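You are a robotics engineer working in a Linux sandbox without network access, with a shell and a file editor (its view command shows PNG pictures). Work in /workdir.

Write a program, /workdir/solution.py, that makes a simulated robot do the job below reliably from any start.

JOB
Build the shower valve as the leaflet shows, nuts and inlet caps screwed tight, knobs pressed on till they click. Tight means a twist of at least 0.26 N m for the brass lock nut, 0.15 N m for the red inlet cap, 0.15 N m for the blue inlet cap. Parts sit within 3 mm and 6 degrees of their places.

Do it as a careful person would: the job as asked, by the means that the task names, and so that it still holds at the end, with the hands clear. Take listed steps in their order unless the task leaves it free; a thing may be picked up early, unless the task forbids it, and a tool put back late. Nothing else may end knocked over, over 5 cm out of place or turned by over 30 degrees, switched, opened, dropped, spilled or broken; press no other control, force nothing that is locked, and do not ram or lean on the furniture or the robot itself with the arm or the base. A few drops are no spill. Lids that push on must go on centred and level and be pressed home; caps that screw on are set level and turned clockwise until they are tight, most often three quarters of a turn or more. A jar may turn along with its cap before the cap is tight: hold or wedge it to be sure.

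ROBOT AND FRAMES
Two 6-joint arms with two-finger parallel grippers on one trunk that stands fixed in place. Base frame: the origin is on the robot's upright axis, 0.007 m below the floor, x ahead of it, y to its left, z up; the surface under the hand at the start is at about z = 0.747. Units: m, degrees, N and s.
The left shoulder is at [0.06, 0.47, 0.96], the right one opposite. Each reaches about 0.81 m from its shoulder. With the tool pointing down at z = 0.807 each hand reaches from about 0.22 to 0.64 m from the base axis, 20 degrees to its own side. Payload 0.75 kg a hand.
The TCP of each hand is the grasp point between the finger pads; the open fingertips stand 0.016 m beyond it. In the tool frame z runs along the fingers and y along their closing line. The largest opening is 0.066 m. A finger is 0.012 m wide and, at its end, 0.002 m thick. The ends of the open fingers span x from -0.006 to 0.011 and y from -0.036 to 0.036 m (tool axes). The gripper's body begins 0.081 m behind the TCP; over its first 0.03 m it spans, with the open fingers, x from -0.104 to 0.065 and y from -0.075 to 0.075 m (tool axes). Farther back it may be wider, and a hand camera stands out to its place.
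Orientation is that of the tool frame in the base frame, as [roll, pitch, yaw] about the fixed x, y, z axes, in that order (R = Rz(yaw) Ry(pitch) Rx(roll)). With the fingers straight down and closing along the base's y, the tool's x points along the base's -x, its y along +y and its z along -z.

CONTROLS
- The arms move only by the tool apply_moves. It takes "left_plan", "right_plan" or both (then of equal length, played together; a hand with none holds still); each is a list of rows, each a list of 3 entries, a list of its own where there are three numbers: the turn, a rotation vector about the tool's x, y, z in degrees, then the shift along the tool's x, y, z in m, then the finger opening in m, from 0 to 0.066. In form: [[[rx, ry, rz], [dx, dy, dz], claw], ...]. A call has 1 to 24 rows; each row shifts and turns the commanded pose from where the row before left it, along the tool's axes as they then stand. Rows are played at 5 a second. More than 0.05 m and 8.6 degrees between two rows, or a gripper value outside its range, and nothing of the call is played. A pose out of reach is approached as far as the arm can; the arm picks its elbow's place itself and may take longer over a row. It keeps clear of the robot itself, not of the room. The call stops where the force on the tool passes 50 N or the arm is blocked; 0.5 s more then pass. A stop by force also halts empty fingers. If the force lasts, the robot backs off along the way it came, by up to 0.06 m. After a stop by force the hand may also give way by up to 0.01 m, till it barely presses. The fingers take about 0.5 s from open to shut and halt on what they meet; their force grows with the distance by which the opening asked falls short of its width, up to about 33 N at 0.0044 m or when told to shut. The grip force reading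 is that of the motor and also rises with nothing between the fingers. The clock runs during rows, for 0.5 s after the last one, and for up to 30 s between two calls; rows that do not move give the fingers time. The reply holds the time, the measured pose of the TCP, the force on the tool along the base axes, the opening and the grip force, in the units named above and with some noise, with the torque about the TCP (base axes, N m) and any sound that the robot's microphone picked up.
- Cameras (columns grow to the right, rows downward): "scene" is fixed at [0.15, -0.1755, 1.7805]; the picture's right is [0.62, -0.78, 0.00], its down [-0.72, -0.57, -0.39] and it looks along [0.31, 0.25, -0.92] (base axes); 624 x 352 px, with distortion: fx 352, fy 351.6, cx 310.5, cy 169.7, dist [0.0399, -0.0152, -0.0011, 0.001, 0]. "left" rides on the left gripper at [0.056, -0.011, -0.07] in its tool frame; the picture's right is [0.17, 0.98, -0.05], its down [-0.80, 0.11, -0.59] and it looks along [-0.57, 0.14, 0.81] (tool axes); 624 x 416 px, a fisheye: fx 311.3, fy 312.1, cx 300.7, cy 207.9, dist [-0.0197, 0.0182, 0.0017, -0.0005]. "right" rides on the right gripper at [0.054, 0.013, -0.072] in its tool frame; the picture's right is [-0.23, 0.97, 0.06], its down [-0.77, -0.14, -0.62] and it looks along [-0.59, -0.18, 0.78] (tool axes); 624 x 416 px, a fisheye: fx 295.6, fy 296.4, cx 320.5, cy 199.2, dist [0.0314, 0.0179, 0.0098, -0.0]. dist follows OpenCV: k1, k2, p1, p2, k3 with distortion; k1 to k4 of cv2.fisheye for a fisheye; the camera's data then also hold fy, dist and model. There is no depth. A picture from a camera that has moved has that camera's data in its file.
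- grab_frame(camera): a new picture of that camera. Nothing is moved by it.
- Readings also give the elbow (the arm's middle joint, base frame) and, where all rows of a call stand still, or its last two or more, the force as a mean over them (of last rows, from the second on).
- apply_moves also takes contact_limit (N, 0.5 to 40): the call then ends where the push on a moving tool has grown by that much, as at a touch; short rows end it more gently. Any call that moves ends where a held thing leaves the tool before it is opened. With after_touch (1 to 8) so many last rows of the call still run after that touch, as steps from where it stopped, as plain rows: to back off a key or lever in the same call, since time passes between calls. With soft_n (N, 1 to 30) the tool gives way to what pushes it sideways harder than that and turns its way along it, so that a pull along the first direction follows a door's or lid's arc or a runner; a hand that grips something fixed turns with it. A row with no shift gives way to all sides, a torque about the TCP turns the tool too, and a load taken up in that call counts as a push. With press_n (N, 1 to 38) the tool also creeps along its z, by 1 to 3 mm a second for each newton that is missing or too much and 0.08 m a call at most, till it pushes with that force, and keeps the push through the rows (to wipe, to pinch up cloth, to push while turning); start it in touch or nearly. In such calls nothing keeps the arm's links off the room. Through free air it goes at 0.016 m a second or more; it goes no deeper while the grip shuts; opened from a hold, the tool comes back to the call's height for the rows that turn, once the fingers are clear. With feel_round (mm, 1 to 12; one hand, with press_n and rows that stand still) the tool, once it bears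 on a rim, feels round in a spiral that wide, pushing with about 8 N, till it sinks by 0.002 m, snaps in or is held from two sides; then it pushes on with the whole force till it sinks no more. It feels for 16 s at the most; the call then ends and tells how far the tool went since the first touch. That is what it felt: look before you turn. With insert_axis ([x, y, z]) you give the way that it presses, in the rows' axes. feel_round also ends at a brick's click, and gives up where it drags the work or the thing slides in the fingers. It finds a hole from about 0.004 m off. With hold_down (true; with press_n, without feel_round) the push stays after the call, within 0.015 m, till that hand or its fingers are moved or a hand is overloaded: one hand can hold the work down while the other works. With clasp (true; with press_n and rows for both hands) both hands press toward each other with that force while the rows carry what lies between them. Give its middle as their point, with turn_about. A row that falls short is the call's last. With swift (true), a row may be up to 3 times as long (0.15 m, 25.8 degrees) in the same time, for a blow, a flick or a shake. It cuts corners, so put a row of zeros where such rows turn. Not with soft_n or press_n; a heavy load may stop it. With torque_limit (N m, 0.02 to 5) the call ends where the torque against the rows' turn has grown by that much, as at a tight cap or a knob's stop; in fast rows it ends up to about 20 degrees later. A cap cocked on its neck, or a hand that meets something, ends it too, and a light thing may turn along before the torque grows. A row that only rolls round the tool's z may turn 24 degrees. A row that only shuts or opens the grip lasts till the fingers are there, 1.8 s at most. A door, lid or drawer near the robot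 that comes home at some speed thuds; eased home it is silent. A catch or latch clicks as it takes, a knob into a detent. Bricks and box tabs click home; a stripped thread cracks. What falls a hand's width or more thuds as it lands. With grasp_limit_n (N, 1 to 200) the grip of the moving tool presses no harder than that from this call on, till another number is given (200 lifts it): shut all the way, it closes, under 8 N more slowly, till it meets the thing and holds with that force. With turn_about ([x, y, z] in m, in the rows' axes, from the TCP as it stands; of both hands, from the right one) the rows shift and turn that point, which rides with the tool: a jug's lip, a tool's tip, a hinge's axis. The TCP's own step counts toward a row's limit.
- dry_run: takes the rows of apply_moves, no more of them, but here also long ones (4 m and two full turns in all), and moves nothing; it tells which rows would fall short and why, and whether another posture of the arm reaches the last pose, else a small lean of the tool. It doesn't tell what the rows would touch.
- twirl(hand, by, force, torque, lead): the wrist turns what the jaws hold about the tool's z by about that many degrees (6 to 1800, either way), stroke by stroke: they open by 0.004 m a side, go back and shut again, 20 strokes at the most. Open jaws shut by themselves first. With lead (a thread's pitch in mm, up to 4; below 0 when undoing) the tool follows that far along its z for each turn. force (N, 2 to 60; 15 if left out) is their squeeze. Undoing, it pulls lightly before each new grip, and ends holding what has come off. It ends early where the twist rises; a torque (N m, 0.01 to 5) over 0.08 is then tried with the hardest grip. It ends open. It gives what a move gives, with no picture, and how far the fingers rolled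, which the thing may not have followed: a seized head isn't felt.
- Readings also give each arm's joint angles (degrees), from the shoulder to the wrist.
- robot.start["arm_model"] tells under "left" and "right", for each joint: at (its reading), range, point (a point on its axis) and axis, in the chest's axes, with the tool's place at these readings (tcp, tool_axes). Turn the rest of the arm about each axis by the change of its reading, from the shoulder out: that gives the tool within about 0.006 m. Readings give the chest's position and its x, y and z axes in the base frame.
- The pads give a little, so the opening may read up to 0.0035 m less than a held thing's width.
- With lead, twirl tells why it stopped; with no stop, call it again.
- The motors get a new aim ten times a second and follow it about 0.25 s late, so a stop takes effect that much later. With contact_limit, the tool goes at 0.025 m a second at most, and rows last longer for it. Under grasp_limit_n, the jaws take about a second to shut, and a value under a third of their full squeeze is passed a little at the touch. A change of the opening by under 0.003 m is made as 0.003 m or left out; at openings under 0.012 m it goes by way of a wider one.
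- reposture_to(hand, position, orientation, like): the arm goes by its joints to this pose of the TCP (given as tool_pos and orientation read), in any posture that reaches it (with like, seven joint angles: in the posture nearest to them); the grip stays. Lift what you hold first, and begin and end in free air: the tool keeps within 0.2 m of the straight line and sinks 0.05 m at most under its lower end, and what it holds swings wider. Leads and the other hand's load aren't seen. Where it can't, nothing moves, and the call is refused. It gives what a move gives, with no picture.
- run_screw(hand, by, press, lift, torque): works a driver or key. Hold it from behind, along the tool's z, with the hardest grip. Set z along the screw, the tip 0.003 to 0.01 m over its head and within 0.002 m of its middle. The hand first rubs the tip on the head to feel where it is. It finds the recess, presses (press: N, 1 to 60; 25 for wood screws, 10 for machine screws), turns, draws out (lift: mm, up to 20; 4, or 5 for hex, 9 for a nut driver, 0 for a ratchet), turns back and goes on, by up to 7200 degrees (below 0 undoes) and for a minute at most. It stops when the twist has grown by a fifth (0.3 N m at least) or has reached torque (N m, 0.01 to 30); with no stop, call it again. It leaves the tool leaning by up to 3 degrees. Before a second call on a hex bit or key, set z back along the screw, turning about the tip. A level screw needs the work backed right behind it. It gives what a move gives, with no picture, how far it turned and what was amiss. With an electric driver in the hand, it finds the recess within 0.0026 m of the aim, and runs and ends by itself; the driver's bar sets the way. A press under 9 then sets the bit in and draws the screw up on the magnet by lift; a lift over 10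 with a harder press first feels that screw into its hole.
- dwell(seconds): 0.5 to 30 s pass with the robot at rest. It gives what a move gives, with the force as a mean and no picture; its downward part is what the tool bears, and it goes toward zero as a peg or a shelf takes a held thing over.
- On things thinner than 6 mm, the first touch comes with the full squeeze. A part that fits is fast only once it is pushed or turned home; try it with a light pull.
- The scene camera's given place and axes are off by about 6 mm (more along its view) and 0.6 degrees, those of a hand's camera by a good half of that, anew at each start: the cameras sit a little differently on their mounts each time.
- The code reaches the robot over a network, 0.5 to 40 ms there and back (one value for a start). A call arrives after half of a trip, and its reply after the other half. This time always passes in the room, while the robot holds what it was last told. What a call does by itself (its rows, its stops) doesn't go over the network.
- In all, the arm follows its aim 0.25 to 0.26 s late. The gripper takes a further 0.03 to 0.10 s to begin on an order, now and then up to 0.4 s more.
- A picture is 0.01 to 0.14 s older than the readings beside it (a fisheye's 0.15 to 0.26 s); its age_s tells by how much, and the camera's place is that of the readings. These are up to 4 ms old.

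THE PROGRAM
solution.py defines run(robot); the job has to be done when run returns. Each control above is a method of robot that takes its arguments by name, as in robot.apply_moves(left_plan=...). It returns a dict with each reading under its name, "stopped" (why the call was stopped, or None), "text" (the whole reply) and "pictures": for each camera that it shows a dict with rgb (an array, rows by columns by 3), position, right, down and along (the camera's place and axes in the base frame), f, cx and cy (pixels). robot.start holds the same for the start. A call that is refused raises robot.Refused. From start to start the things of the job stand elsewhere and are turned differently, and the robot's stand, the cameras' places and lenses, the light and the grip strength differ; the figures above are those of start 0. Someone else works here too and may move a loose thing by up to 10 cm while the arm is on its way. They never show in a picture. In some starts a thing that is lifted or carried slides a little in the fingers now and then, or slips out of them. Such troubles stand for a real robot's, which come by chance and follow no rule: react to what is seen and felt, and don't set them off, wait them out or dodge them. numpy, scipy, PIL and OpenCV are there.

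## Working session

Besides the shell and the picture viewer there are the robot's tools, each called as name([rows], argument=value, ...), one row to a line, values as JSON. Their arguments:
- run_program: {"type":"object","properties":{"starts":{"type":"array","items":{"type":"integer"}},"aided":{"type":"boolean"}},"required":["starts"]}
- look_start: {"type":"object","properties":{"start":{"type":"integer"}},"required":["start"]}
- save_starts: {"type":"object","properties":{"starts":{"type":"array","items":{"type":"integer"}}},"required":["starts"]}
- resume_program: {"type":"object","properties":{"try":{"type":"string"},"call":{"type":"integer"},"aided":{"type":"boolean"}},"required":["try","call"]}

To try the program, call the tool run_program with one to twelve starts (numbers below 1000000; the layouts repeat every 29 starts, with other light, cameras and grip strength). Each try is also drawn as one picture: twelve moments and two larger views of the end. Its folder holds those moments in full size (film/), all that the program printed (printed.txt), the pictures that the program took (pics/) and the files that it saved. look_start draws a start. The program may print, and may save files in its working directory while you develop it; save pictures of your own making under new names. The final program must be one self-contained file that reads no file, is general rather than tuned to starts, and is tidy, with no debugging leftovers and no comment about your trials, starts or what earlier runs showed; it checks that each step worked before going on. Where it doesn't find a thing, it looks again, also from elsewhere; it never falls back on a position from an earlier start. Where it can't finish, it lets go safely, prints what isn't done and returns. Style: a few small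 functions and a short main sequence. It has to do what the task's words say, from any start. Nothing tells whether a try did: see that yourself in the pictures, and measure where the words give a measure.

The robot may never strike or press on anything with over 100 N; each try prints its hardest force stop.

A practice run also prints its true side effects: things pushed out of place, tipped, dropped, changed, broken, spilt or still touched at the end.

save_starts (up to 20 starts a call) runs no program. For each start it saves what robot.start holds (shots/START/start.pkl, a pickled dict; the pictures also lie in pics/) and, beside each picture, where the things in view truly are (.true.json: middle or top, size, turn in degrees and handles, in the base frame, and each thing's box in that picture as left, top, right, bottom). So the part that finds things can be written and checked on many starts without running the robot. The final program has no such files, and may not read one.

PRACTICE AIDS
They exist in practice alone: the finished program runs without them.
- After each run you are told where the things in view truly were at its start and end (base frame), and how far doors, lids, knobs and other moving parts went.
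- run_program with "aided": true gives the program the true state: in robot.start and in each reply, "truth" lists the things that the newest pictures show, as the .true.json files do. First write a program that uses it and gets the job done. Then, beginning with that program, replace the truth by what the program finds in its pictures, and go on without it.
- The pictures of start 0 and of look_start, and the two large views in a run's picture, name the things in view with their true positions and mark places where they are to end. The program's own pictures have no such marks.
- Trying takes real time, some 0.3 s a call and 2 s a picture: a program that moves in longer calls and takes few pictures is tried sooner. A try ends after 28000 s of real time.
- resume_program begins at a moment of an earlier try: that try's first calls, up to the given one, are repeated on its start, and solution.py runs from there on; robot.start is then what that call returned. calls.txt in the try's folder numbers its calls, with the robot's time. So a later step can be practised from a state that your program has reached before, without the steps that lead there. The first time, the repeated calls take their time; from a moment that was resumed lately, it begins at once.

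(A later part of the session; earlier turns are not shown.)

```bash
cd /workdir && cat src/c_view.py src/d_body.py
```

```text
# ---------------------------------------------------------------- pictures

SIGHT = 0.42
RED, BLUE, GOLD, WHITE, DARK = range(8, 13)


def camera_pose(picture):
    axes = np.array([picture['right'], picture['down'], picture['along']]).T
    return frame(Rotation.from_matrix(axes).as_matrix(), picture['position'])


def sample(image, pixels):
    """The image at sub-pixel places; zero outside it."""
    grid = pixels.astype(np.float32).reshape(-1, pixels.shape[-2], 2)
    return cv2.remap(image, grid, None, cv2.INTER_LINEAR).reshape(pixels.shape[:-1] + image.shape[2:])


class View:
    """A picture with the lens and the place of its camera."""

    def __init__(self, picture):
        self.picture = picture

    @cached_property
    def image(self):
        return cv2.GaussianBlur(np.asarray(self.picture['rgb'], np.float32), (0, 0), 0.7)

    @property
    def camera(self):
        return camera_pose(self.picture)

    def pixels(self, points):
        """Where points of the camera's frame show in the picture."""
        k, (x, y, z) = [float(c) for c in self.picture['dist']], np.moveaxis(points, -1, 0)
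        if self.picture['model'] == 'fisheye':
            radius = np.hypot(x, y) + 1e-12
            angle = np.arctan2(radius, z)
            t = np.minimum(angle * angle, 2.2)
            gain = angle * (1 + t * (k[0] + t * (k[1] + t * (k[2] + t * k[3])))) / radius
            u, v = x * gain, y * gain
        else:
            x, y = x / z, y / z
            t = np.minimum(x * x + y * y, 1.5)
            gain = 1 + t * (k[0] + t * (k[1] + t * k[4])) + 2 * k[2] * y + 2 * k[3] * x
            u, v = x * gain + k[3] * t, y * gain + k[2] * t
        return np.stack([u * self.picture['f'] + self.picture['cx'], v * self.picture['fy'] + self.picture['cy']], -1)

    def trace(self, points, tangents):
        """Pixels and picture normals of edge points of the camera's frame."""
        pixels = self.pixels(points)
        along = unit(self.pixels(points + 0.2 * MM * tangents) - pixels)
        return pixels, along[..., ::-1] * [-1, 1]

    @cached_property
    def free(self):
        """One where the picture shows the room."""
        return np.pad(np.ones(np.array(self.image.shape[:2]) - 8, np.float32), 4)

    @cached_property
    def cues(self):
        """Maps from 0 to 100: edges across each of eight directions, then each of the hues."""
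        dx, dy = (cv2.Sobel(np.sqrt(self.image + 10), -1, *order, scale=0.125) for order in ((1, 0), (0, 1)))
        slopes = [length(dx * np.cos(angle) + dy * np.sin(angle)) for angle in np.float32(np.arange(8) * np.pi / 8)]
        maps = [1 - 0.1 / (np.maximum(slopes[k] - slopes[k - 4], 0) ** 2 + 0.1) for k in range(8)]
        red, green, blue = np.moveaxis(self.image, -1, 0)
        hues = [((red - green - np.maximum(green - blue, 0)) / (red + 20), 0.15, 0.35),
                ((blue - red) / (blue + 20), 0.15, 0.33),
                ((np.minimum(red, 1.4 * green) - blue) / (red + 10), 0.35, 0.65),
                (np.minimum(red, blue), 110, 200), (-np.maximum(red, blue), -110, -55)]
        maps += [np.clip((value - low) / (high - low), 0, 1) for value, low, high in hues]
        return np.array([np.int8(100 * cue * self.free) for cue in maps])

    @cached_property
    def loose_cues(self):
        """The cues with some leeway in place, and edges only as far as they stand out."""
        maps = self.cues.copy()
        for edges in maps[:8]:
            wide = cv2.GaussianBlur(cv2.dilate(np.float32(edges), np.ones((2, 2))), (0, 0), 0.8)
            edges[:] = wide - 0.8 * cv2.blur(wide, (17, 17))
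        return maps

    def blank(self, points):
        """Takes what lies within these points of the room out of the picture."""
        pixels = self.pixels(carry(inverse(self.camera), points))
        cv2.fillConvexPoly(self.free, cv2.convexHull(np.int32(pixels.round())), 0)

    def plain_round(self, points):
        """How far round each point of the room the picture shows neither an edge nor white paper."""
        busy = (cv2.blur(np.float32(self.cues[:8].max(0)), (3, 3)) > 25) | (self.free < 0.5)
        busy |= self.image.min(2) > np.maximum(170, 0.85 * self.image.max(2))
        seen = carry(inverse(self.camera), points)
        room = sample(cv2.distanceTransform(np.uint8(~busy), cv2.DIST_L2, 3), self.pixels(seen))
        return room * length(seen) / self.picture['f'] * (length(seen) < SIGHT)

    def nearest_edges(self, pixels, normals, reach):
        """How far along each normal the best edge lies, and whether there is one."""
        steps = np.arange(-reach - 1, reach + 1.01, 0.5)
        line = pixels[:, None] + normals[:, None] * steps[:, None]
        across = (normals[:, ::-1] * [-1, 1])[:, None]
        profile = sum(sample(self.image, line + k * across) for k in (-1, 0, 1)) / 3
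        slope = length(profile[:, 2:] - profile[:, :-2]) * (sample(self.free, line[:, 1:-1]) > 0.5)
        before, peak, after = slope[:, :-2], slope[:, 1:-1], slope[:, 2:]
        merit = ((peak >= before) & (peak > after) & (peak > 5) & (before * after > 0)) \
            * np.minimum(peak, 25 + 0.1 * peak) * np.exp(-(steps[2:-2] / reach) ** 2)
        best = np.arange(len(pixels)), merit.argmax(1)
        curve = np.minimum(before[best] - 2 * peak[best] + after[best], -1e-6)
        return steps[2:-2][best[1]] + 0.25 * (before[best] - after[best]) / curve, merit[best] > 0


class HandView(View):
    """A picture of a hand camera, placed by the joint angles and the hand's calibration."""

    def __init__(self, picture, hand, joints, opening):
        super().__init__(picture)
        self.hand, self.joints, self.opening = hand, joints, opening

    @property
    def tool(self):
        return forward(self.hand.side, self.joints + self.hand.offsets)

    @property
    def camera(self):
        return self.hand.camera_at(self.joints)

    @cached_property
    def free(self):
        fingers = np.zeros(self.image.shape[:2], np.float32)
        for side, sections in itertools.product((-1, 1), itertools.pairwise(FINGER * MM)):
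            corners = [(x, side * (y + self.opening / 2), section[4])
                       for section in sections for x in section[:2] for y in section[2:4]]
            pixels = self.pixels(carry(inverse(self.hand.mount), corners))
            cv2.fillConvexPoly(fingers, cv2.convexHull(np.int32(pixels.round())), 1)
        return super().free * (1 - cv2.dilate(fingers, np.ones((7, 7))))


def fit_edges(views, pose, edges_of, reaches, doubt):
    """Moves a pose until the model's edges lie on those of the pictures.

    edges_of(eye) gives the points and tangents seen from an eye in the model's frame; doubt is how far
    each of the pose's six values may be off. Returns the pose, the share of edges found and the fit's
    information matrix.
    """
    first, prior = pose, np.diag(1 / np.asarray(doubt) ** 2)
    cameras = [view.camera for view in views]
    for reach in reaches:
        slopes, misses, found = (np.concatenate(column) for column in zip(
            *[edge_misses(view, camera, pose, edges_of, reach) for view, camera in zip(views, cameras)]))
        change = np.zeros(6)
        for width in (reach / 2, reach / 3, reach / 4):
            weight = found / (1 + ((misses - slopes @ change) / width) ** 2) / max(1, width) ** 2
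            information = slopes.T * weight @ slopes
            change = np.linalg.solve(information + prior, slopes.T * weight @ misses - prior @ gap(pose, first))
        pose = nudged(pose, change[:3], change[3:])
    share = np.sum(found & (abs(misses - slopes @ change) < 0.8)) / (len(found) + 10)
    return pose, share, information


def edge_misses(view, camera, pose, edges_of, reach):
    """For each visible edge point: how the pose moves it, how far off its edge is, whether one is there."""
    relative = inverse(camera) @ pose
    points, tangents = edges_of(inverse(relative)[:3, 3])
    seen = carry(relative, points)
    pixels, normals = view.trace(seen, tangents @ relative[:3, :3].T)
    misses, found = view.nearest_edges(pixels, normals, reach)
    moved = view.pixels(seen + 0.1 * MM * camera[:3, None, :3]) - pixels
    slopes = (moved * normals).sum(-1).T / (0.1 * MM)
    slopes = np.c_[slopes, np.cross(points @ pose[:3, :3].T, slopes)]
    free = sample(view.free, pixels) > 0.5
    return slopes[free], misses[free] * found[free], found[free]


# ---------------------------------------------------------------- the valve body
# Shapes are in nominal millimetres; the size of the whole kit is measured during calibration.
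# A slab is (x, y, half length, half width, corner radius, top).

BORES = [(-65.45, 18.5), (0, 18.5), (65.45, 18.5)]
INLETS = [(-33.65, -35.9), (33.65, -35.9)]
BORE_TOP, INLET_TOP = 56, 41.3
PLATE, BLOCK = (0, 0, 110, 70, 11.6, 8), (0, 18.5, 91, 25.1, 12.5, 33.7)
LABELS = [(x, -59.5, 18.8, 7.15, 0.01, 8.2) for x, _ in INLETS]


def discs(centres, radius, top):
    return [(x, y, radius, radius, radius, top) for x, y in centres]


BODY_LINES = ([PLATE, BLOCK] + LABELS + discs(itertools.product((-99, 99), (-59, 59)), 3.35, 9.9)
              + discs(BORES, 11, BORE_TOP) + discs(BORES, 13.1, BORE_TOP)
              + discs(INLETS, 7.3, INLET_TOP) + discs(INLETS, 9.65, INLET_TOP))
BODY_SLABS = ([BLOCK] + discs(BORES, 13.5, BORE_TOP) + discs(BORES, 17, 42)
              + discs(INLETS, 10, INLET_TOP) + discs(INLETS, 13, 32)
              + [slab for s in (-1, 1) for slab in
                 [(34 * s, -20, 7, 20, 1, 28), (50 * s, -36, 14, 11, 1, 30), (66 * s, 52, 11, 10, 1, 30)]])


def outline(slab, spacing):
    """Points round the top of a slab, and the outward normals there."""
    x, y, half_x, half_y, radius, top = slab
    a, b = half_x - radius, half_y - radius
    knots = np.cumsum(np.array([0] + [2 * b, np.pi * radius / 2, 2 * a, np.pi * radius / 2] * 2) + 1e-9)
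    along = np.arange(spacing / 2, knots[-1], spacing)
    angle = np.interp(along, knots, np.arange(9) // 2 * np.pi / 2)
    normals = np.c_[np.cos(angle), np.sin(angle), 0 * angle]
    core = np.c_[x + a * np.interp(along, knots, [1, 1, 1, -1, -1, -1, -1, 1, 1]),
                 y + b * np.interp(along, knots, [-1, 1, 1, 1, 1, -1, -1, -1, -1]), 0 * angle + top]
    return core + radius * normals, normals


def beside(points, slab):
    """How far points lie outside a slab, seen from above."""
    x, y, half_x, half_y, radius, _ = slab
    return np.hypot(np.maximum(abs(points[..., 0] - x) - half_x + radius, 0),
                    np.maximum(abs(points[..., 1] - y) - half_y + radius, 0)) - radius


def hidden(points, eye, slabs):
    """Which points the slabs hide from the eye."""
    rays = (eye - points) / np.maximum(eye[2] - points[:, 2:], 1)
    covered = np.zeros(len(points), bool)
    for slab in slabs:
        low = np.flatnonzero(~covered & (points[:, 2] < slab[5] - 1))
        rise = (slab[5] - points[low, 2:]) * np.linspace(0.05, 1, 6)
        covered[low] = (beside(points[low, None] + rays[low, None] * rise[..., None], slab) < 1).any(1)
    return covered


class Body:
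    """The valve body: its pose, the kit's size in metres per nominal millimetre, and what stands on it."""
    points, normals = (np.concatenate(column) for column in zip(*[outline(slab, 3) for slab in BODY_LINES]))

    def __init__(self, pose, size):
        self.pose, self.size, self.slabs = pose, size, list(BODY_SLABS)

    def edges(self, eye):
        eye = eye / self.size
        flank = (beside(self.points, PLATE) > -0.1) & (((eye - self.points) * self.normals).sum(1) > 0)
        shown = ~flank & ~hidden(self.points, eye, self.slabs)
        return self.points[shown] * self.size, np.cross(UP, self.normals[shown])

    def hides(self, points, eye):
        return hidden(*(carry(inverse(self.pose), some) / self.size for some in (points, eye)), self.slabs)

    def spot(self, place, height):
        """The pose of a point of the body."""
        return self.pose @ frame(at=np.r_[place, height] * self.size)


def body_guesses(view, middle, span, yaws, size):
    """Likely poses of the body, from the look of its grey plate round the brass."""
    cell = 4 * MM

    def ground(half):
        steps = np.arange(-half, half + cell / 2, cell)
        return np.stack(np.meshgrid(steps, steps, [PLATE[5] * size], indexing='ij'), -1)[:, :, 0]

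    field, patch = ground(span + 0.14) + middle, ground(0.14)
    pixels = view.pixels(carry(inverse(view.camera), field))
    red, _, blue = np.moveaxis(sample(view.image, pixels), -1, 0)
    free = sample(view.free, pixels) > 0.5
    warmth = np.maximum(red, 2.5 * (red - blue))
    warm = (np.clip(warmth / np.percentile(warmth[free], 80), 0.4, 0.8) - 0.6) * free
    guesses = []
    for yaw in yaws:
        local = (patch @ turn(UP * yaw) / size).reshape(-1, 3)
        rim = beside(local, PLATE)
        brass = hidden(local, (view.camera[:3, 3] - middle) @ turn(UP * yaw) / size, BODY_SLABS)
        zones = [(rim < 0) & ~brass, brass, (rim > 0) & (rim < 14)]
        pattern = sum(weight * zone / zone.sum() for weight, zone in zip((-2, 1, 1), zones))
        match = cv2.matchTemplate(np.float32(warm), np.float32(pattern).reshape(patch.shape[:2]), cv2.TM_CCORR)
        place = field[tuple(np.array(np.unravel_index(match.argmax(), match.shape)) + len(patch) // 2)]
        guesses.append((match.max(), frame(turn(UP * yaw), [place[0], place[1], middle[2]])))
    return [pose for _, pose in sorted(guesses, key=lambda guess: -guess[0])[:4]]


def find_body(view, body, span, yaws):
    """The best fit of the body in a picture, searched within span of where it is thought to be."""
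    best = None, 0, None
    for guess in body_guesses(view, body.pose[:3, 3], span, yaws, body.size):
        for stretch in (0, 0.05, -0.05):
            start = nudged(guess, stretch * (guess[:3, 3] - view.camera[:3, 3]))
            fit = fit_edges([view], start, body.edges, (12, 9, 7, 5, 4, 3, 2, 1.5), [0.02] * 3 + [4 * DEG] * 3)
            best = max(best, fit, key=lambda candidate: candidate[1])
            if best[1] > 0.7:
                return best
    return best


# ---------------------------------------------------------------- calibration

def vantage(hand, target, distance, yaw, lean):
    """The tool pose from which the camera sees the target just ahead of the fingertips."""
    pose = pointing(np.zeros(3), yaw, lean)
    return nudged(pose, target - carry(pose @ hand.mount, distance * unit(np.array([0, -0.3, 1]))))


def first_sight(hand):
    """Looks over the middle of the table from several places until the body is found."""
    for place in ((0.44, 0.03), (0.42, 0.13), (0.42, -0.07), (0.52, 0.03), (0.34, 0.03), (0.4, 0.22)):
        body = Body(frame(at=[*place, 0.742]), 1.06 * MM)
        middle = body.pose[:3, 3]
        poses = [vantage(hand, middle, 0.4, hand.bearing(middle), lean * DEG) for lean in range(5, 45, 5)]
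        hand.move(next(filter(hand.reaches, poses)))
        view = hand.look()
        body.pose, share, _ = find_body(view, body, 0.2, np.arange(0, 360, 8) * DEG)
        if share > 0.55:
            return body
    raise Trouble('the valve body is not found')


def solve_calibration(body, hands, sights):
    """Fits joint offsets, camera mounts and the body's pose and size to the sightings."""
    anchor = frame(turn(UP * np.arctan2(body.pose[1, 0], body.pose[0, 0])), [*body.pose[:2, 3], 0.742])
    doubt = np.r_[0.1, 0.1, 0.015, 0.1 * DEG, 0.1 * DEG, 1, 0.06 * MM,
                  ([1 * DEG, 1.5 * DEG, 2 * DEG] + [3 * DEG] * 3 + [3 * MM] * 3 + [0.25 * DEG] * 3) * len(hands)]

    def misses(scaled):
        values = scaled * doubt
        body.pose, body.size = nudged(anchor, values[:3], values[3:6]), 1.06 * MM + values[6]
        for hand, own in zip(hands, values[7:].reshape(-1, 12)):
            hand.offsets, hand.mount = own[:6], nudged(hand.given_mount, own[6:9], own[9:])
        errors = [weight @ gap(hand.camera_at(joints) @ frame(seen[:3, :3], seen[:3, 3] * body.size), body.pose)
                  for hand, joints, seen, weight in sights]
        return np.concatenate([scaled] + [error / (1 + error @ error / 30) ** 0.25 for error in errors])

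    misses(least_squares(misses, np.zeros(len(doubt)), method='lm', xtol=1e-4, ftol=1e-4).x)


def calibrate(body, hand, hands, sights):
    """Looks at the body from many postures and learns from that where the hand truly is."""
    play = np.diag(np.array([0.25 * MM] * 3 + [0.06 * DEG] * 3) ** 2)
    count = len(sights)
    for distance, yaw, lean, roll in ((0.34, 0, 10, 0), (0.28, 0, 0, 0), (0.28, 0, 25, 0), (0.28, 30, 20, 20),
                                      (0.25, 0, 0, 60), (0.27, -20, 15, 120), (0.27, 0, 0, 150), (0.22, 0, 0, 0),
                                      (0.28, -30, 20, -20), (0.25, 0, 0, -60), (0.27, 20, 15, -120),
                                      (0.27, 0, 0, -150)):
        middle = body.spot((0, 0), 30)[:3, 3]
        poses = [vantage(hand, middle, distance, hand.bearing(middle) + yaw * DEG, more * DEG)
                 @ frame(turn(-UP * roll * DEG)) for more in range(lean, 50, 3)]
        poses = [nudged(pose, UP * max(0, middle[2] + 0.11 - pose[2, 3])) for pose in poses]
        pose = next(filter(hand.reaches, poses), None)
        if pose is None:
            continue
        hand.move(pose)
        view = hand.look()
        heading = np.arctan2(body.pose[1, 0], body.pose[0, 0])
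        seen, share, information = find_body(view, body, 0.06, heading + np.arange(-12, 13, 6) * DEG)
        if share > 0.55:
            seen = inverse(view.camera) @ seen
            weight = np.linalg.cholesky(np.linalg.inv(np.linalg.inv(information) + play)).T
            sights.append((hand, view.joints, frame(seen[:3, :3], seen[:3, 3] / body.size), weight))
            solve_calibration(body, hands, sights)
    if len(sights) < count + 5:
        raise Trouble(f'the {hand.side} hand sees too little of the body')
```

```bash
cd /workdir && cat src/e_parts.py src/f_bench.py
```

```text
# ---------------------------------------------------------------- loose parts

@dataclass(frozen=True)
class Kind:
    """A sort of part: drums (radius, foot, top) and further rims (radius, height) in nominal millimetres."""
    name: str
    height: float
    drums: tuple
    rims: tuple
    paint: tuple
    bore: float = 0

    @cached_property
    def radius(self):
        return max(drum[0] for drum in self.drums)

    @cached_property
    def circles(self):
        circles = [(radius, end) for radius, *ends in self.drums for end in ends] + list(self.rims)
        rounds = [outline(*discs([(0, 0)], *circle), 0.6 + self.radius / 20) for circle in circles]
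        points, normals = (np.concatenate(column) for column in zip(*rounds))
        return points, np.cross(UP, normals)

    @cached_property
    def spots(self):
        ring = np.array([turn(UP * angle)[:, 0] for angle in np.arange(0, 360, 15) * DEG])
        return (np.concatenate([radius * ring + height * UP for _, radius, height in self.paint]),
                np.repeat([hue for hue, *_ in self.paint], len(ring)))

    def hides(self, points, eye):
        """Which points, given in the part's frame, it hides from the eye."""
        rays = eye - points
        nearest = -(points * rays)[:, :2].sum(1) / (length(rays[:, :2]) ** 2 + 1e-9)
        covered = np.zeros(len(points), bool)
        for radius, foot, top in self.drums:
            ends = np.clip((np.array([[foot + 0.2], [top - 0.2]]) - points[:, 2]) / (rays[:, 2] + 1e-9), 0, 1)
            passing = points + rays * np.clip(nearest, ends.min(0), ends.max(0))[:, None]
            covered |= (ends[0] != ends[1]) & (length(passing[:, :2]) < radius - 0.05)
        leaving = points + rays * (self.height - points[:, 2:]) / (rays[:, 2:] + 1e-9)
        return covered & (np.maximum(length(points[:, :2]), length(leaving[:, :2])) > self.bore + 0.05)

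    def edges(self, eye):
        points, tangents = ([column] for column in self.circles)
        for radius, foot, top in self.drums:
            if length(eye[:2]) > radius + 0.12 * abs(eye[2]):
                heights = np.arange(foot + 1, top - 0.5, length(eye - UP * top) / length(eye[:2]))
                for angle in np.arctan2(eye[1], eye[0]) + np.arccos(radius / length(eye[:2])) * np.array([-1, 1]):
                    points.append(heights[:, None] * UP + radius * turn(UP * angle)[:, 0])
                    tangents.append(0 * points[-1] + UP)
        points, tangents = np.concatenate(points), np.concatenate(tangents)
        shown = ~self.hides(points, eye)
        return points[shown], tangents[shown]


STRAINER = Kind('strainer', 39, ((6.7, 0.5, 37.3),),
                ((6.7, 2.8), (6.7, 12.2), (6.7, 14.2), (6.7, 23.7), (6.7, 25.5), (6.7, 35.4), (5.8, 38.3)),
                ((WHITE, 3, 39), (DARK, 6.5, 31), (DARK, 6.5, 19)))
RED_CAP, BLUE_CAP = (Kind(name, 26, ((13.2, 0, 24.7),), ((12.3, 26),), ((hue, 8, 26), (hue, 13.2, 12)))
                     for name, hue in (('red cap', RED), ('blue cap', BLUE)))
CARTRIDGE = ((10.25, 1, 37), (7.4, 37.5, 59), (4.3, 60.2, 72))
FLOW = Kind('flow cartridge', 73, CARTRIDGE, ((10.25, 8), (3.05, 73)),
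            ((BLUE, 10.3, 15), (BLUE, 10.3, 25), (GOLD, 7.4, 50)))
THERMOSTAT = Kind('thermostat cartridge', 73, CARTRIDGE, ((3.05, 73),),
                  ((GOLD, 10.3, 34), (GOLD, 8.8, 37.5), (GOLD, 7.4, 50)))
NUT = Kind('lock nut', 15, ((16.5, 0, 14.7),), ((8, 15),), ((GOLD, 12, 15), (GOLD, 16.5, 8)))
STOP_RING = Kind('stop ring', 10, ((12.9, 0, 9.8),), ((7.8, 10), (7.8, 0)), ((GOLD, 10.4, 10),), 7.8)
SLEEVE = Kind('sleeve', 44, ((22.7, 0, 21.3), (20.1, 22, 43.9)), ((18, 44),), ((DARK, 8, 44),))
TRIM_RING = Kind('trim ring', 9, ((27, 0, 7),), ((21.1, 9), (21.1, 0)), ((DARK, 24, 9),), 21.1)
FLOW_KNOB, HEAT_KNOB = (Kind(name, top, ((20.7, 0, top - 2),), ((18.9, top), (12.1, top)), ((hue, 8, top),))
                        for name, top, hue in (('flow knob', 26, WHITE), ('temperature knob', 34, RED)))


@dataclass(eq=False)
class Part:
    """A part; the origin of its pose is the middle of its foot. Its host is the body, if that may hide some of it."""
    kind: Kind
    pose: np.ndarray
    size: float
    score: float = 0
    host: Body = None

    def exposed(self, points, eye):
        if not self.host:
            return np.ones(len(points), bool)
        return ~self.host.hides(carry(self.pose, points * self.size), carry(self.pose, eye))

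    def edges(self, eye):
        points, tangents = self.kind.edges(eye / self.size)
        shown = self.exposed(points, eye)
        return points[shown] * self.size, tangents[shown]

    def at(self, height):
        return carry(self.pose, UP * height * self.size)

    @property
    def middle(self):
        return self.at(self.kind.height / 2)

    @cached_property
    def skin(self):
        return carry(self.pose, self.kind.circles[0][::3] * self.size)

    def resting(self, rest, ground):
        """The part turned as given, with its middle over a point of the ground that it rests on."""
        half, upright = self.kind.height / 2 * self.size, abs(rest[2, 2])
        middle = ground + UP * (half * upright + self.kind.radius * self.size * np.sqrt(max(0, 1 - upright ** 2)))
        return replace(self, pose=frame(rest, middle - half * rest[:, 2]))

    def pattern(self, view, camera):
        """The pixels at which the part should show in a view, and the cue expected at each."""
        relative = inverse(camera) @ self.pose
        eye = inverse(relative)[:3, 3]
        points, tangents = self.edges(eye)
        pixels, normals = view.trace(carry(relative, points), tangents @ relative[:3, :3].T)
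        directions = np.round(np.arctan2(normals[:, 1], normals[:, 0]) * 8 / np.pi).astype(int) % 8
        spots, hues = self.kind.spots
        shown = ~self.kind.hides(spots, eye / self.size) & self.exposed(spots, eye)
        return np.r_[pixels, view.pixels(carry(relative, spots[shown] * self.size))], np.r_[directions, hues[shown]]

    def likeness(self, view):
        """How well its edges and hues agree with a view, and how much of it is in sight."""
        pixels, cues = self.pattern(view, view.camera)
        values, shown = look_up(view.cues, cues, pixels), sample(view.free, pixels) > 0.5
        edges, hues = (values[some].sum() / max(some.sum(), 1) for some in (shown & (cues < 8), shown & (cues >= 8)))
        return 0.75 * edges + 0.25 * hues, shown.mean()

    def fitted(self, views, reaches, shift, lean):
        """The part moved onto the edges in the views, by about so much at most."""
        centre = UP * self.kind.height / 2 * self.size

        def edges(eye):
            points, tangents = self.edges(eye + centre)
            return points - centre, tangents

        doubt = np.r_[shift * np.ones(3), lean, lean, lean]
        pose = fit_edges(views, self.pose @ frame(at=centre), edges, reaches, doubt)[0]
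        return replace(self, pose=pose @ frame(at=-centre))

    def best_shift(self, view, camera, shifts):
        """The part moved by whichever of the shifts suits the view best, with a score for that."""
        pixels, cues = (column[::3] for column in self.pattern(view, camera))
        here, there = (view.pixels(carry(inverse(camera), self.middle + offset)) for offset in (0, shifts))
        weights = np.where(cues < 8, 1 / np.sum(cues < 8), 0.25 / max(np.sum(cues >= 8), 1))
        scores = look_up(view.loose_cues, cues, pixels + (there - here)[:, None]) @ weights
        return replace(self, pose=nudged(self.pose, shifts[scores.argmax()]), score=scores.max())

    def refound(self, view, span, lean):
        """The part's best fit in a close view, searched within span of its place."""
        camera = view.camera
        ray = unit(self.middle - camera[:3, 3])
        guesses = [self.best_shift(view, camera, grid(span, 0.5 * MM) + ray * depth)
                   for depth in np.arange(-span, span + MM, 4 * MM)]
        fits = [guess.fitted([view], (6, 4, 3, 2, 2, 1.5), 3 * MM, lean) for guess in guesses]
        fits = [replace(fit, score=fit.likeness(view)[0]) for fit in fits + [self.fitted([view], (2, 1.5), MM, lean)]]
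        return max(fits, key=lambda fit: fit.score - min(0.06, 12 * length(fit.middle - self.middle)))

    @cached_property
    def posts(self):
        """Upright cylinders (x, y, radius, top) that cover the part."""
        slant = np.sin(tilt(self.pose))
        return [(*centre[:2], radius * self.size, centre[2] + radius * self.size * slant + 1 * MM)
                for radius, foot, top in self.kind.drums
                for centre in map(self.at, np.linspace(foot, top, int((top - foot) * slant / 6) + 2))]


def grid(half, step):
    """Level shifts on a square grid."""
    return np.array(list(itertools.product(*[np.arange(-half, half + step / 2, step)] * 2, [0])))


def look_up(maps, cues, pixels):
    columns, rows = np.moveaxis((pixels + 0.5).astype(int), -1, 0)
    return maps[cues, rows.clip(0, maps.shape[1] - 1), columns.clip(0, maps.shape[2] - 1)] / np.float32(100)


def ranked(parts):
    return sorted(parts, key=lambda part: -part.score)


def sightings(view, kind, rests, body):
    """The likeliest places of a kind of part on the table in one view, resting in any of the given ways."""
    camera, within, part = view.camera, grid(18 * MM, 1.5 * MM), Part(kind, frame(), body.size)
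    nodes = grid(0.72, 36 * MM) + [0.5, 0, body.pose[2, 3] + 5 * MM]
    seen = carry(inverse(camera), nodes + UP * 15 * MM)
    nodes = nodes[(length(seen) < SIGHT) & (sample(cv2.blur(view.free, (21, 21)), view.pixels(seen)) > 0.2)]
    found = [part.resting(rest, node).best_shift(view, camera, within) for rest in rests for node in nodes]
    found = [part.fitted([view], (4, 3, 2, 2, 1.5), 5 * MM, 5 * DEG) for part in ranked(found)[:8 + len(rests) // 2]]
    return [replace(part, score=np.prod(part.likeness(view))) for part in found]


def in_sight(part, views, body):
    return [view for view in views if length(part.middle - view.camera[:3, 3]) < SIGHT
            and not body.hides([part.middle], view.camera[:3, 3])[0] and part.likeness(view)[1] > 0.6]


def confirmed(part, views, body):
    """The part fitted to all the views that show its place, scored by how well they agree."""
    views = in_sight(part, views, body)
    if not views:
        return replace(part, score=0)
    part = part.fitted(views, (6, 4, 3), 6 * MM, 5 * DEG)
    scores = sorted(part.fitted([view], (3, 2, 1.5), 2 * MM, 2 * DEG).likeness(view)[0] for view in views)
    return replace(part, score=np.average([0.45] + scores, weights=np.r_[0.3, np.linspace(1, 0.5, len(views))[::-1]]))


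def distinct(parts, others=()):
    """The best of the parts that overlap neither each other nor the others."""
    kept = []
    for part in ranked(parts):
        axis = np.linspace(part.at(part.kind.height / 6), part.at(part.kind.height * 5 / 6), 5)[:, None]
        if all(length((axis - np.linspace(other.at(0), other.at(other.kind.height), 7))[..., :2]).min()
               > 0.6 * (part.kind.radius + other.kind.radius) * part.size for other in [*others, *kept]):
            kept.append(part)
    return kept


# ---------------------------------------------------------------- the bench

KIT = {'left': {STRAINER: 2, RED_CAP: 1, BLUE_CAP: 1, FLOW: 2, THERMOSTAT: 1, NUT: 3, STOP_RING: 1},
       'right': {SLEEVE: 3, TRIM_RING: 3, FLOW_KNOB: 2, HEAT_KNOB: 1}}
STANDING = [np.eye(3)]
PROPPED = [turn(UP * yaw * DEG) @ turn(Y * 17 * DEG) for yaw in range(0, 360, 45)]
FALLEN = [turn(UP * yaw * DEG) @ turn(Y * np.pi / 2) for yaw in range(0, 360, 12)] + [turn(Y * np.pi)]


class Bench:
    """The hands, the body and what is known of the parts and of the free places on the table."""

    def __init__(self, robot):
        self.hands = [Hand(robot, side) for side in SHOULDER]
        self.hand, self.body = self.hands[1], None
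        self.loose, self.missing, self.failed_grips = [], [], []
        self.places = grid(0.6, 0.015) + [0.5, 0, 0]
        self.plain = np.zeros(len(self.places))

    @property
    def table(self):
        return self.body.pose[2, 3]

    @property
    def roof(self):
        """A height above everything that stands on the table."""
        return self.table + max(85, *(slab[5] for slab in self.body.slabs)) * self.body.size + 20 * MM

    def clearance(self, points, *ignored):
        """How far the points, coming down from above, stay from all but the ignored parts and their seats."""
        def counts(centre):
            return all(length(centre[:2] - part.middle[:2]) > 5 * MM for part in ignored)

        points = points[points[:, 2] < self.roof]
        local = carry(inverse(self.body.pose), points) / self.body.size
        slabs = [slab for slab in self.body.slabs if counts(self.body.spot(slab[:2], 0)[:3, 3])]
        slabs = np.array([PLATE, BLOCK] + slabs).T[..., None]
        gaps = [np.maximum(beside(local, slabs), local[:, 2] - slabs[5]) * self.body.size]
        posts = np.array([post for part in self.loose if counts(part.middle) for post in part.posts])
        if len(posts):
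            gaps += [np.maximum(length(points[:, :2] - posts[:, None, :2]) - posts[:, 2:3], points[:, 2] - posts[:, 3:])]
        return np.concatenate(gaps).min(initial=0.1)

    def park(self):
        self.hand.travel(pointing([0.3, 0.9 * SHOULDER[self.hand.side][1], 1.0], 0), 0.95)

    def use(self, hand):
        """Makes this the working hand, with the other one out of its way."""
        if hand is not self.hand:
            self.park()
        self.hand = hand

    def nearest_hand(self, point):
        return min(self.hands, key=lambda hand: length(point - SHOULDER[hand.side]) - 0.12 * (hand is self.hand))

    def go(self, pose, load=np.zeros((0, 3))):
        """Takes the hand, with the points of its load, over everything else to the pose."""
        points = np.r_[hull(OPEN), load]
        self.hand.travel(pose, self.roof - min((points @ end[2, :3]).min() for end in (self.hand.pose, pose)))

    def look_at(self, point, distance, yaw=0, lean=0):
        """A picture of a point from above everything else."""
        hand = self.hand
        poses = [vantage(hand, point, distance, hand.bearing(point) + share * yaw * DEG, more * DEG)
                 for share in (1, 0.5, 0) for more in sorted(range(-30, 55, 5), key=lambda more: abs(more - lean))]
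        poses = [nudged(pose, UP * max(0, self.roof - carry(pose, hull(OPEN))[:, 2].min())) for pose in poses]
        self.go(next(filter(hand.reaches, poses), hand.pose))
        if hand.claw not in (0, OPEN):
            hand.grip(OPEN)
        return hand.look()

    def lookout(self, tool, point, load=np.zeros((0, 3))):
        """The lowest free pose above a tool pose, and one beside it from which the camera faces the point."""
        points, camera = np.r_[hull(OPEN), load], tool @ self.hand.mount
        ray = camera[:3, :3] @ [0, -0.3, 1]
        for rise in np.arange(0.02, 0.2, 0.01):
            way = point - camera[:3, 3] - UP * rise
            aside = way - ray * way[2] / min(ray[2], -0.3)
            above, aside = nudged(tool, UP * rise), aside * [1, 1, 0]
            poses = [above] + list(itertools.takewhile(self.hand.reaches, line(above, nudged(above, aside))))
            if min(self.clearance(carry(pose, np.r_[points, hull(0)])) for pose in poses) > 13 * MM:
                break
        return above, poses[-1]

    def refit_body(self, view):
        """Corrects the body's pose by a view; tells whether the body is about where it was."""
        doubt = [2 * MM] * 3 + [0.1 * DEG] * 2 + [1 * DEG]
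        level = nudged(self.body.pose, 0, swing(self.body.pose[:3, 2], UP))
        pivot, best, share = frame(at=view.tool[:3, 3]), level, 0
        for yaw, reach in ((0, 5), (0, 16), (-4, 16), (4, 16), (-8, 16), (8, 16), (-12, 16)):
            guess = pivot @ frame(turn(UP * yaw * DEG)) @ inverse(pivot) @ level
            reaches = [each for each in (16, 12, 9, 7, 5, 4, 3, 2, 1.5) if each <= reach]
            fit = fit_edges([view], guess, self.body.edges, reaches, doubt)
            best, share = max((best, share), fit[:2], key=lambda pair: pair[1])
            if share > 0.65:
                break
        if share > 0.45:
            self.body.pose = best
        return share > 0.45

    def seek_body(self):
        """Finds the body anew, wherever it was moved to."""
        for yaw, lean in ((0, 10), (30, 20), (-30, 20)):
            view = self.look_at(self.body.pose[:3, 3], 0.36, yaw, lean)
            pose, share, _ = find_body(view, self.body, 0.15, np.arange(0, 360, 6) * DEG)
            if share > 0.5:
                self.body.pose = pose
                return
        raise Trouble('the valve body is not found')

    def scan(self, points, yaw=0):
        """Pictures of these points of the table."""
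        views = [self.look_at(np.r_[point[:2], self.table], 0.28, yaw) for point in points]
        for view in views:
            self.plain = np.maximum(self.plain, view.plain_round(self.places + UP * self.table))
        return views

    def scan_side(self, yaw=0):
        """Pictures of the working hand's side of the table."""
        x, side = self.body.pose[0, 3], np.sign(SHOULDER[self.hand.side][1])
        return self.scan([(max(x + ahead, 0.24), side * aside) for ahead, aside in (
            (0.16, 0.04), (0.17, 0.23), (0.17, 0.43), (0.02, 0.42), (0.02, 0.21), (-0.13, 0.16), (-0.13, 0.38))], yaw)

    def spot_parts(self, views, wanted, rests):
        """Notes the best sightings of the wanted kinds, up to the wanted number of each."""
        found = []
        for kind in wanted:
            guesses = [part for view in views for part in sightings(view, kind, rests, self.body)
                       if part.score > 0.45 and not self.body.hides([part.middle], part.middle + UP)[0]]
            found += [confirmed(part, views, self.body) for part in distinct(guesses, self.loose)[:10]]
        found = distinct([part for part in found if part.score > 0.5], self.loose)
        self.loose[:0] = [part for kind, count in wanted.items() for part in [p for p in found if p.kind == kind][:count]]

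    def examine(self, part):
        """The part as it shows from near by, in whichever way it rests there."""
        self.use(self.nearest_hand(part.middle))
        views = [self.look_at(part.middle, 0.2)]
        best = best_rest(part, views, STANDING + PROPPED, self.body)
        if best.score < 0.72 or tilt(part.pose) > 30 * DEG or tilt(best.pose) > 5 * DEG:
            views += [self.look_at(part.middle, 0.22, yaw, 25) for yaw in (60, -60)]
            best = best_rest(part, views, STANDING + PROPPED + FALLEN, self.body)
        return best

    def searches(self, kind):
        """Looks farther and farther for a kind of part, pausing after each round."""
        yield
        for gone in [part for part in self.missing if part.kind == kind][::-1]:
            self.use(self.nearest_hand(gone.middle))
            heading = turn(UP * self.hand.bearing(gone.middle))
            views = self.scan(gone.middle + np.array([(-0.12, 0, 0), (-0.02, 0.08, 0), (-0.02, -0.08, 0)]) @ heading.T)
            for rests in (STANDING, FALLEN):
                yield self.spot_parts(views, {kind: 2}, rests)
        for yaw, hand in itertools.product((25, -35), sorted(self.hands, key=lambda hand: kind not in KIT[hand.side])):
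            self.use(hand)
            views = self.scan_side(yaw)
            for rests in (STANDING, FALLEN):
                yield self.spot_parts(views, {kind: 2}, rests)

    def locate(self, kind):
        """A loose part of this kind, as it shows just now; the one that was handled or found last comes first."""
        for _ in self.searches(kind):
            for part in [part for part in self.loose if part.kind == kind][:1]:
                seen = self.examine(part)
                self.loose.remove(part)
                if seen.score > 0.58:
                    self.loose.insert(0, seen)
                    return seen
                self.missing.append(part)
        raise Trouble(f'no {kind.name} is found')

    def survey(self):
        """Finds the body, calibrates both hands on it, and notes the parts and the free places between them."""
        sights = []
        for count, hand in enumerate(self.hands, 1):
            self.use(hand)
            self.body = self.body or first_sight(hand)
            calibrate(self.body, hand, self.hands[:count], sights)
        for hand in self.hands[::-1]:
            self.use(hand)
            self.spot_parts(self.scan_side(), KIT[hand.side], STANDING)
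        known = [part.middle for part in self.loose] + list(carry(self.body.pose, self.body.points * self.body.size))
        border = cv2.convexHull(np.float32(known)[:, :2].copy())
        inside = [cv2.pointPolygonTest(border, tuple(place[:2]), False) > 0 for place in self.places]
        self.places, self.plain = self.places[inside], self.plain[inside]

    def free_places(self, part, goal):
        """Some places with room to set a part down on its way to the goal."""
        room, found = np.hypot(part.kind.radius, part.kind.height / 3) * part.size + 6 * MM, []
        places = self.places[self.plain > room] + UP * (self.table + 3 * MM)
        for place in sorted(places, key=lambda place: length(place - part.middle) + 1.5 * length(place - goal.middle)):
            if self.clearance(place[None], part) > room + 10 * MM and all(length(place - old) > 0.04 for old in found):
                found.append(place)
        return found[:10]


def best_rest(part, views, rests, body):
    """The best fit to the views of a part that rests near its place in any of the given ways."""
    ground = np.r_[part.middle[:2], body.pose[2, 3] + 5 * MM]
    guesses = [part] + [part.resting(rest, ground) for rest in rests]
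    guesses = [guess.best_shift(views[0], views[0].camera, grid(20 * MM, 1 * MM)) for guess in guesses]
    fits = []
    for guess in guesses[:2] + ranked(guesses[2:])[:len(rests) // 3]:
        fit = replace(guess, host=body).fitted(views, (8, 6, 4, 3, 2, 2), 6 * MM, 8 * DEG)
        scores = [fit.fitted([view], (3, 2, 1.5), 1 * MM, 1 * DEG).likeness(view)[0] for view in views]
        fits.append(replace(fit, score=np.mean(scores) - 0.03 * (tilt(fit.pose) > 5 * DEG)))
    return ranked(fits)[0]
```

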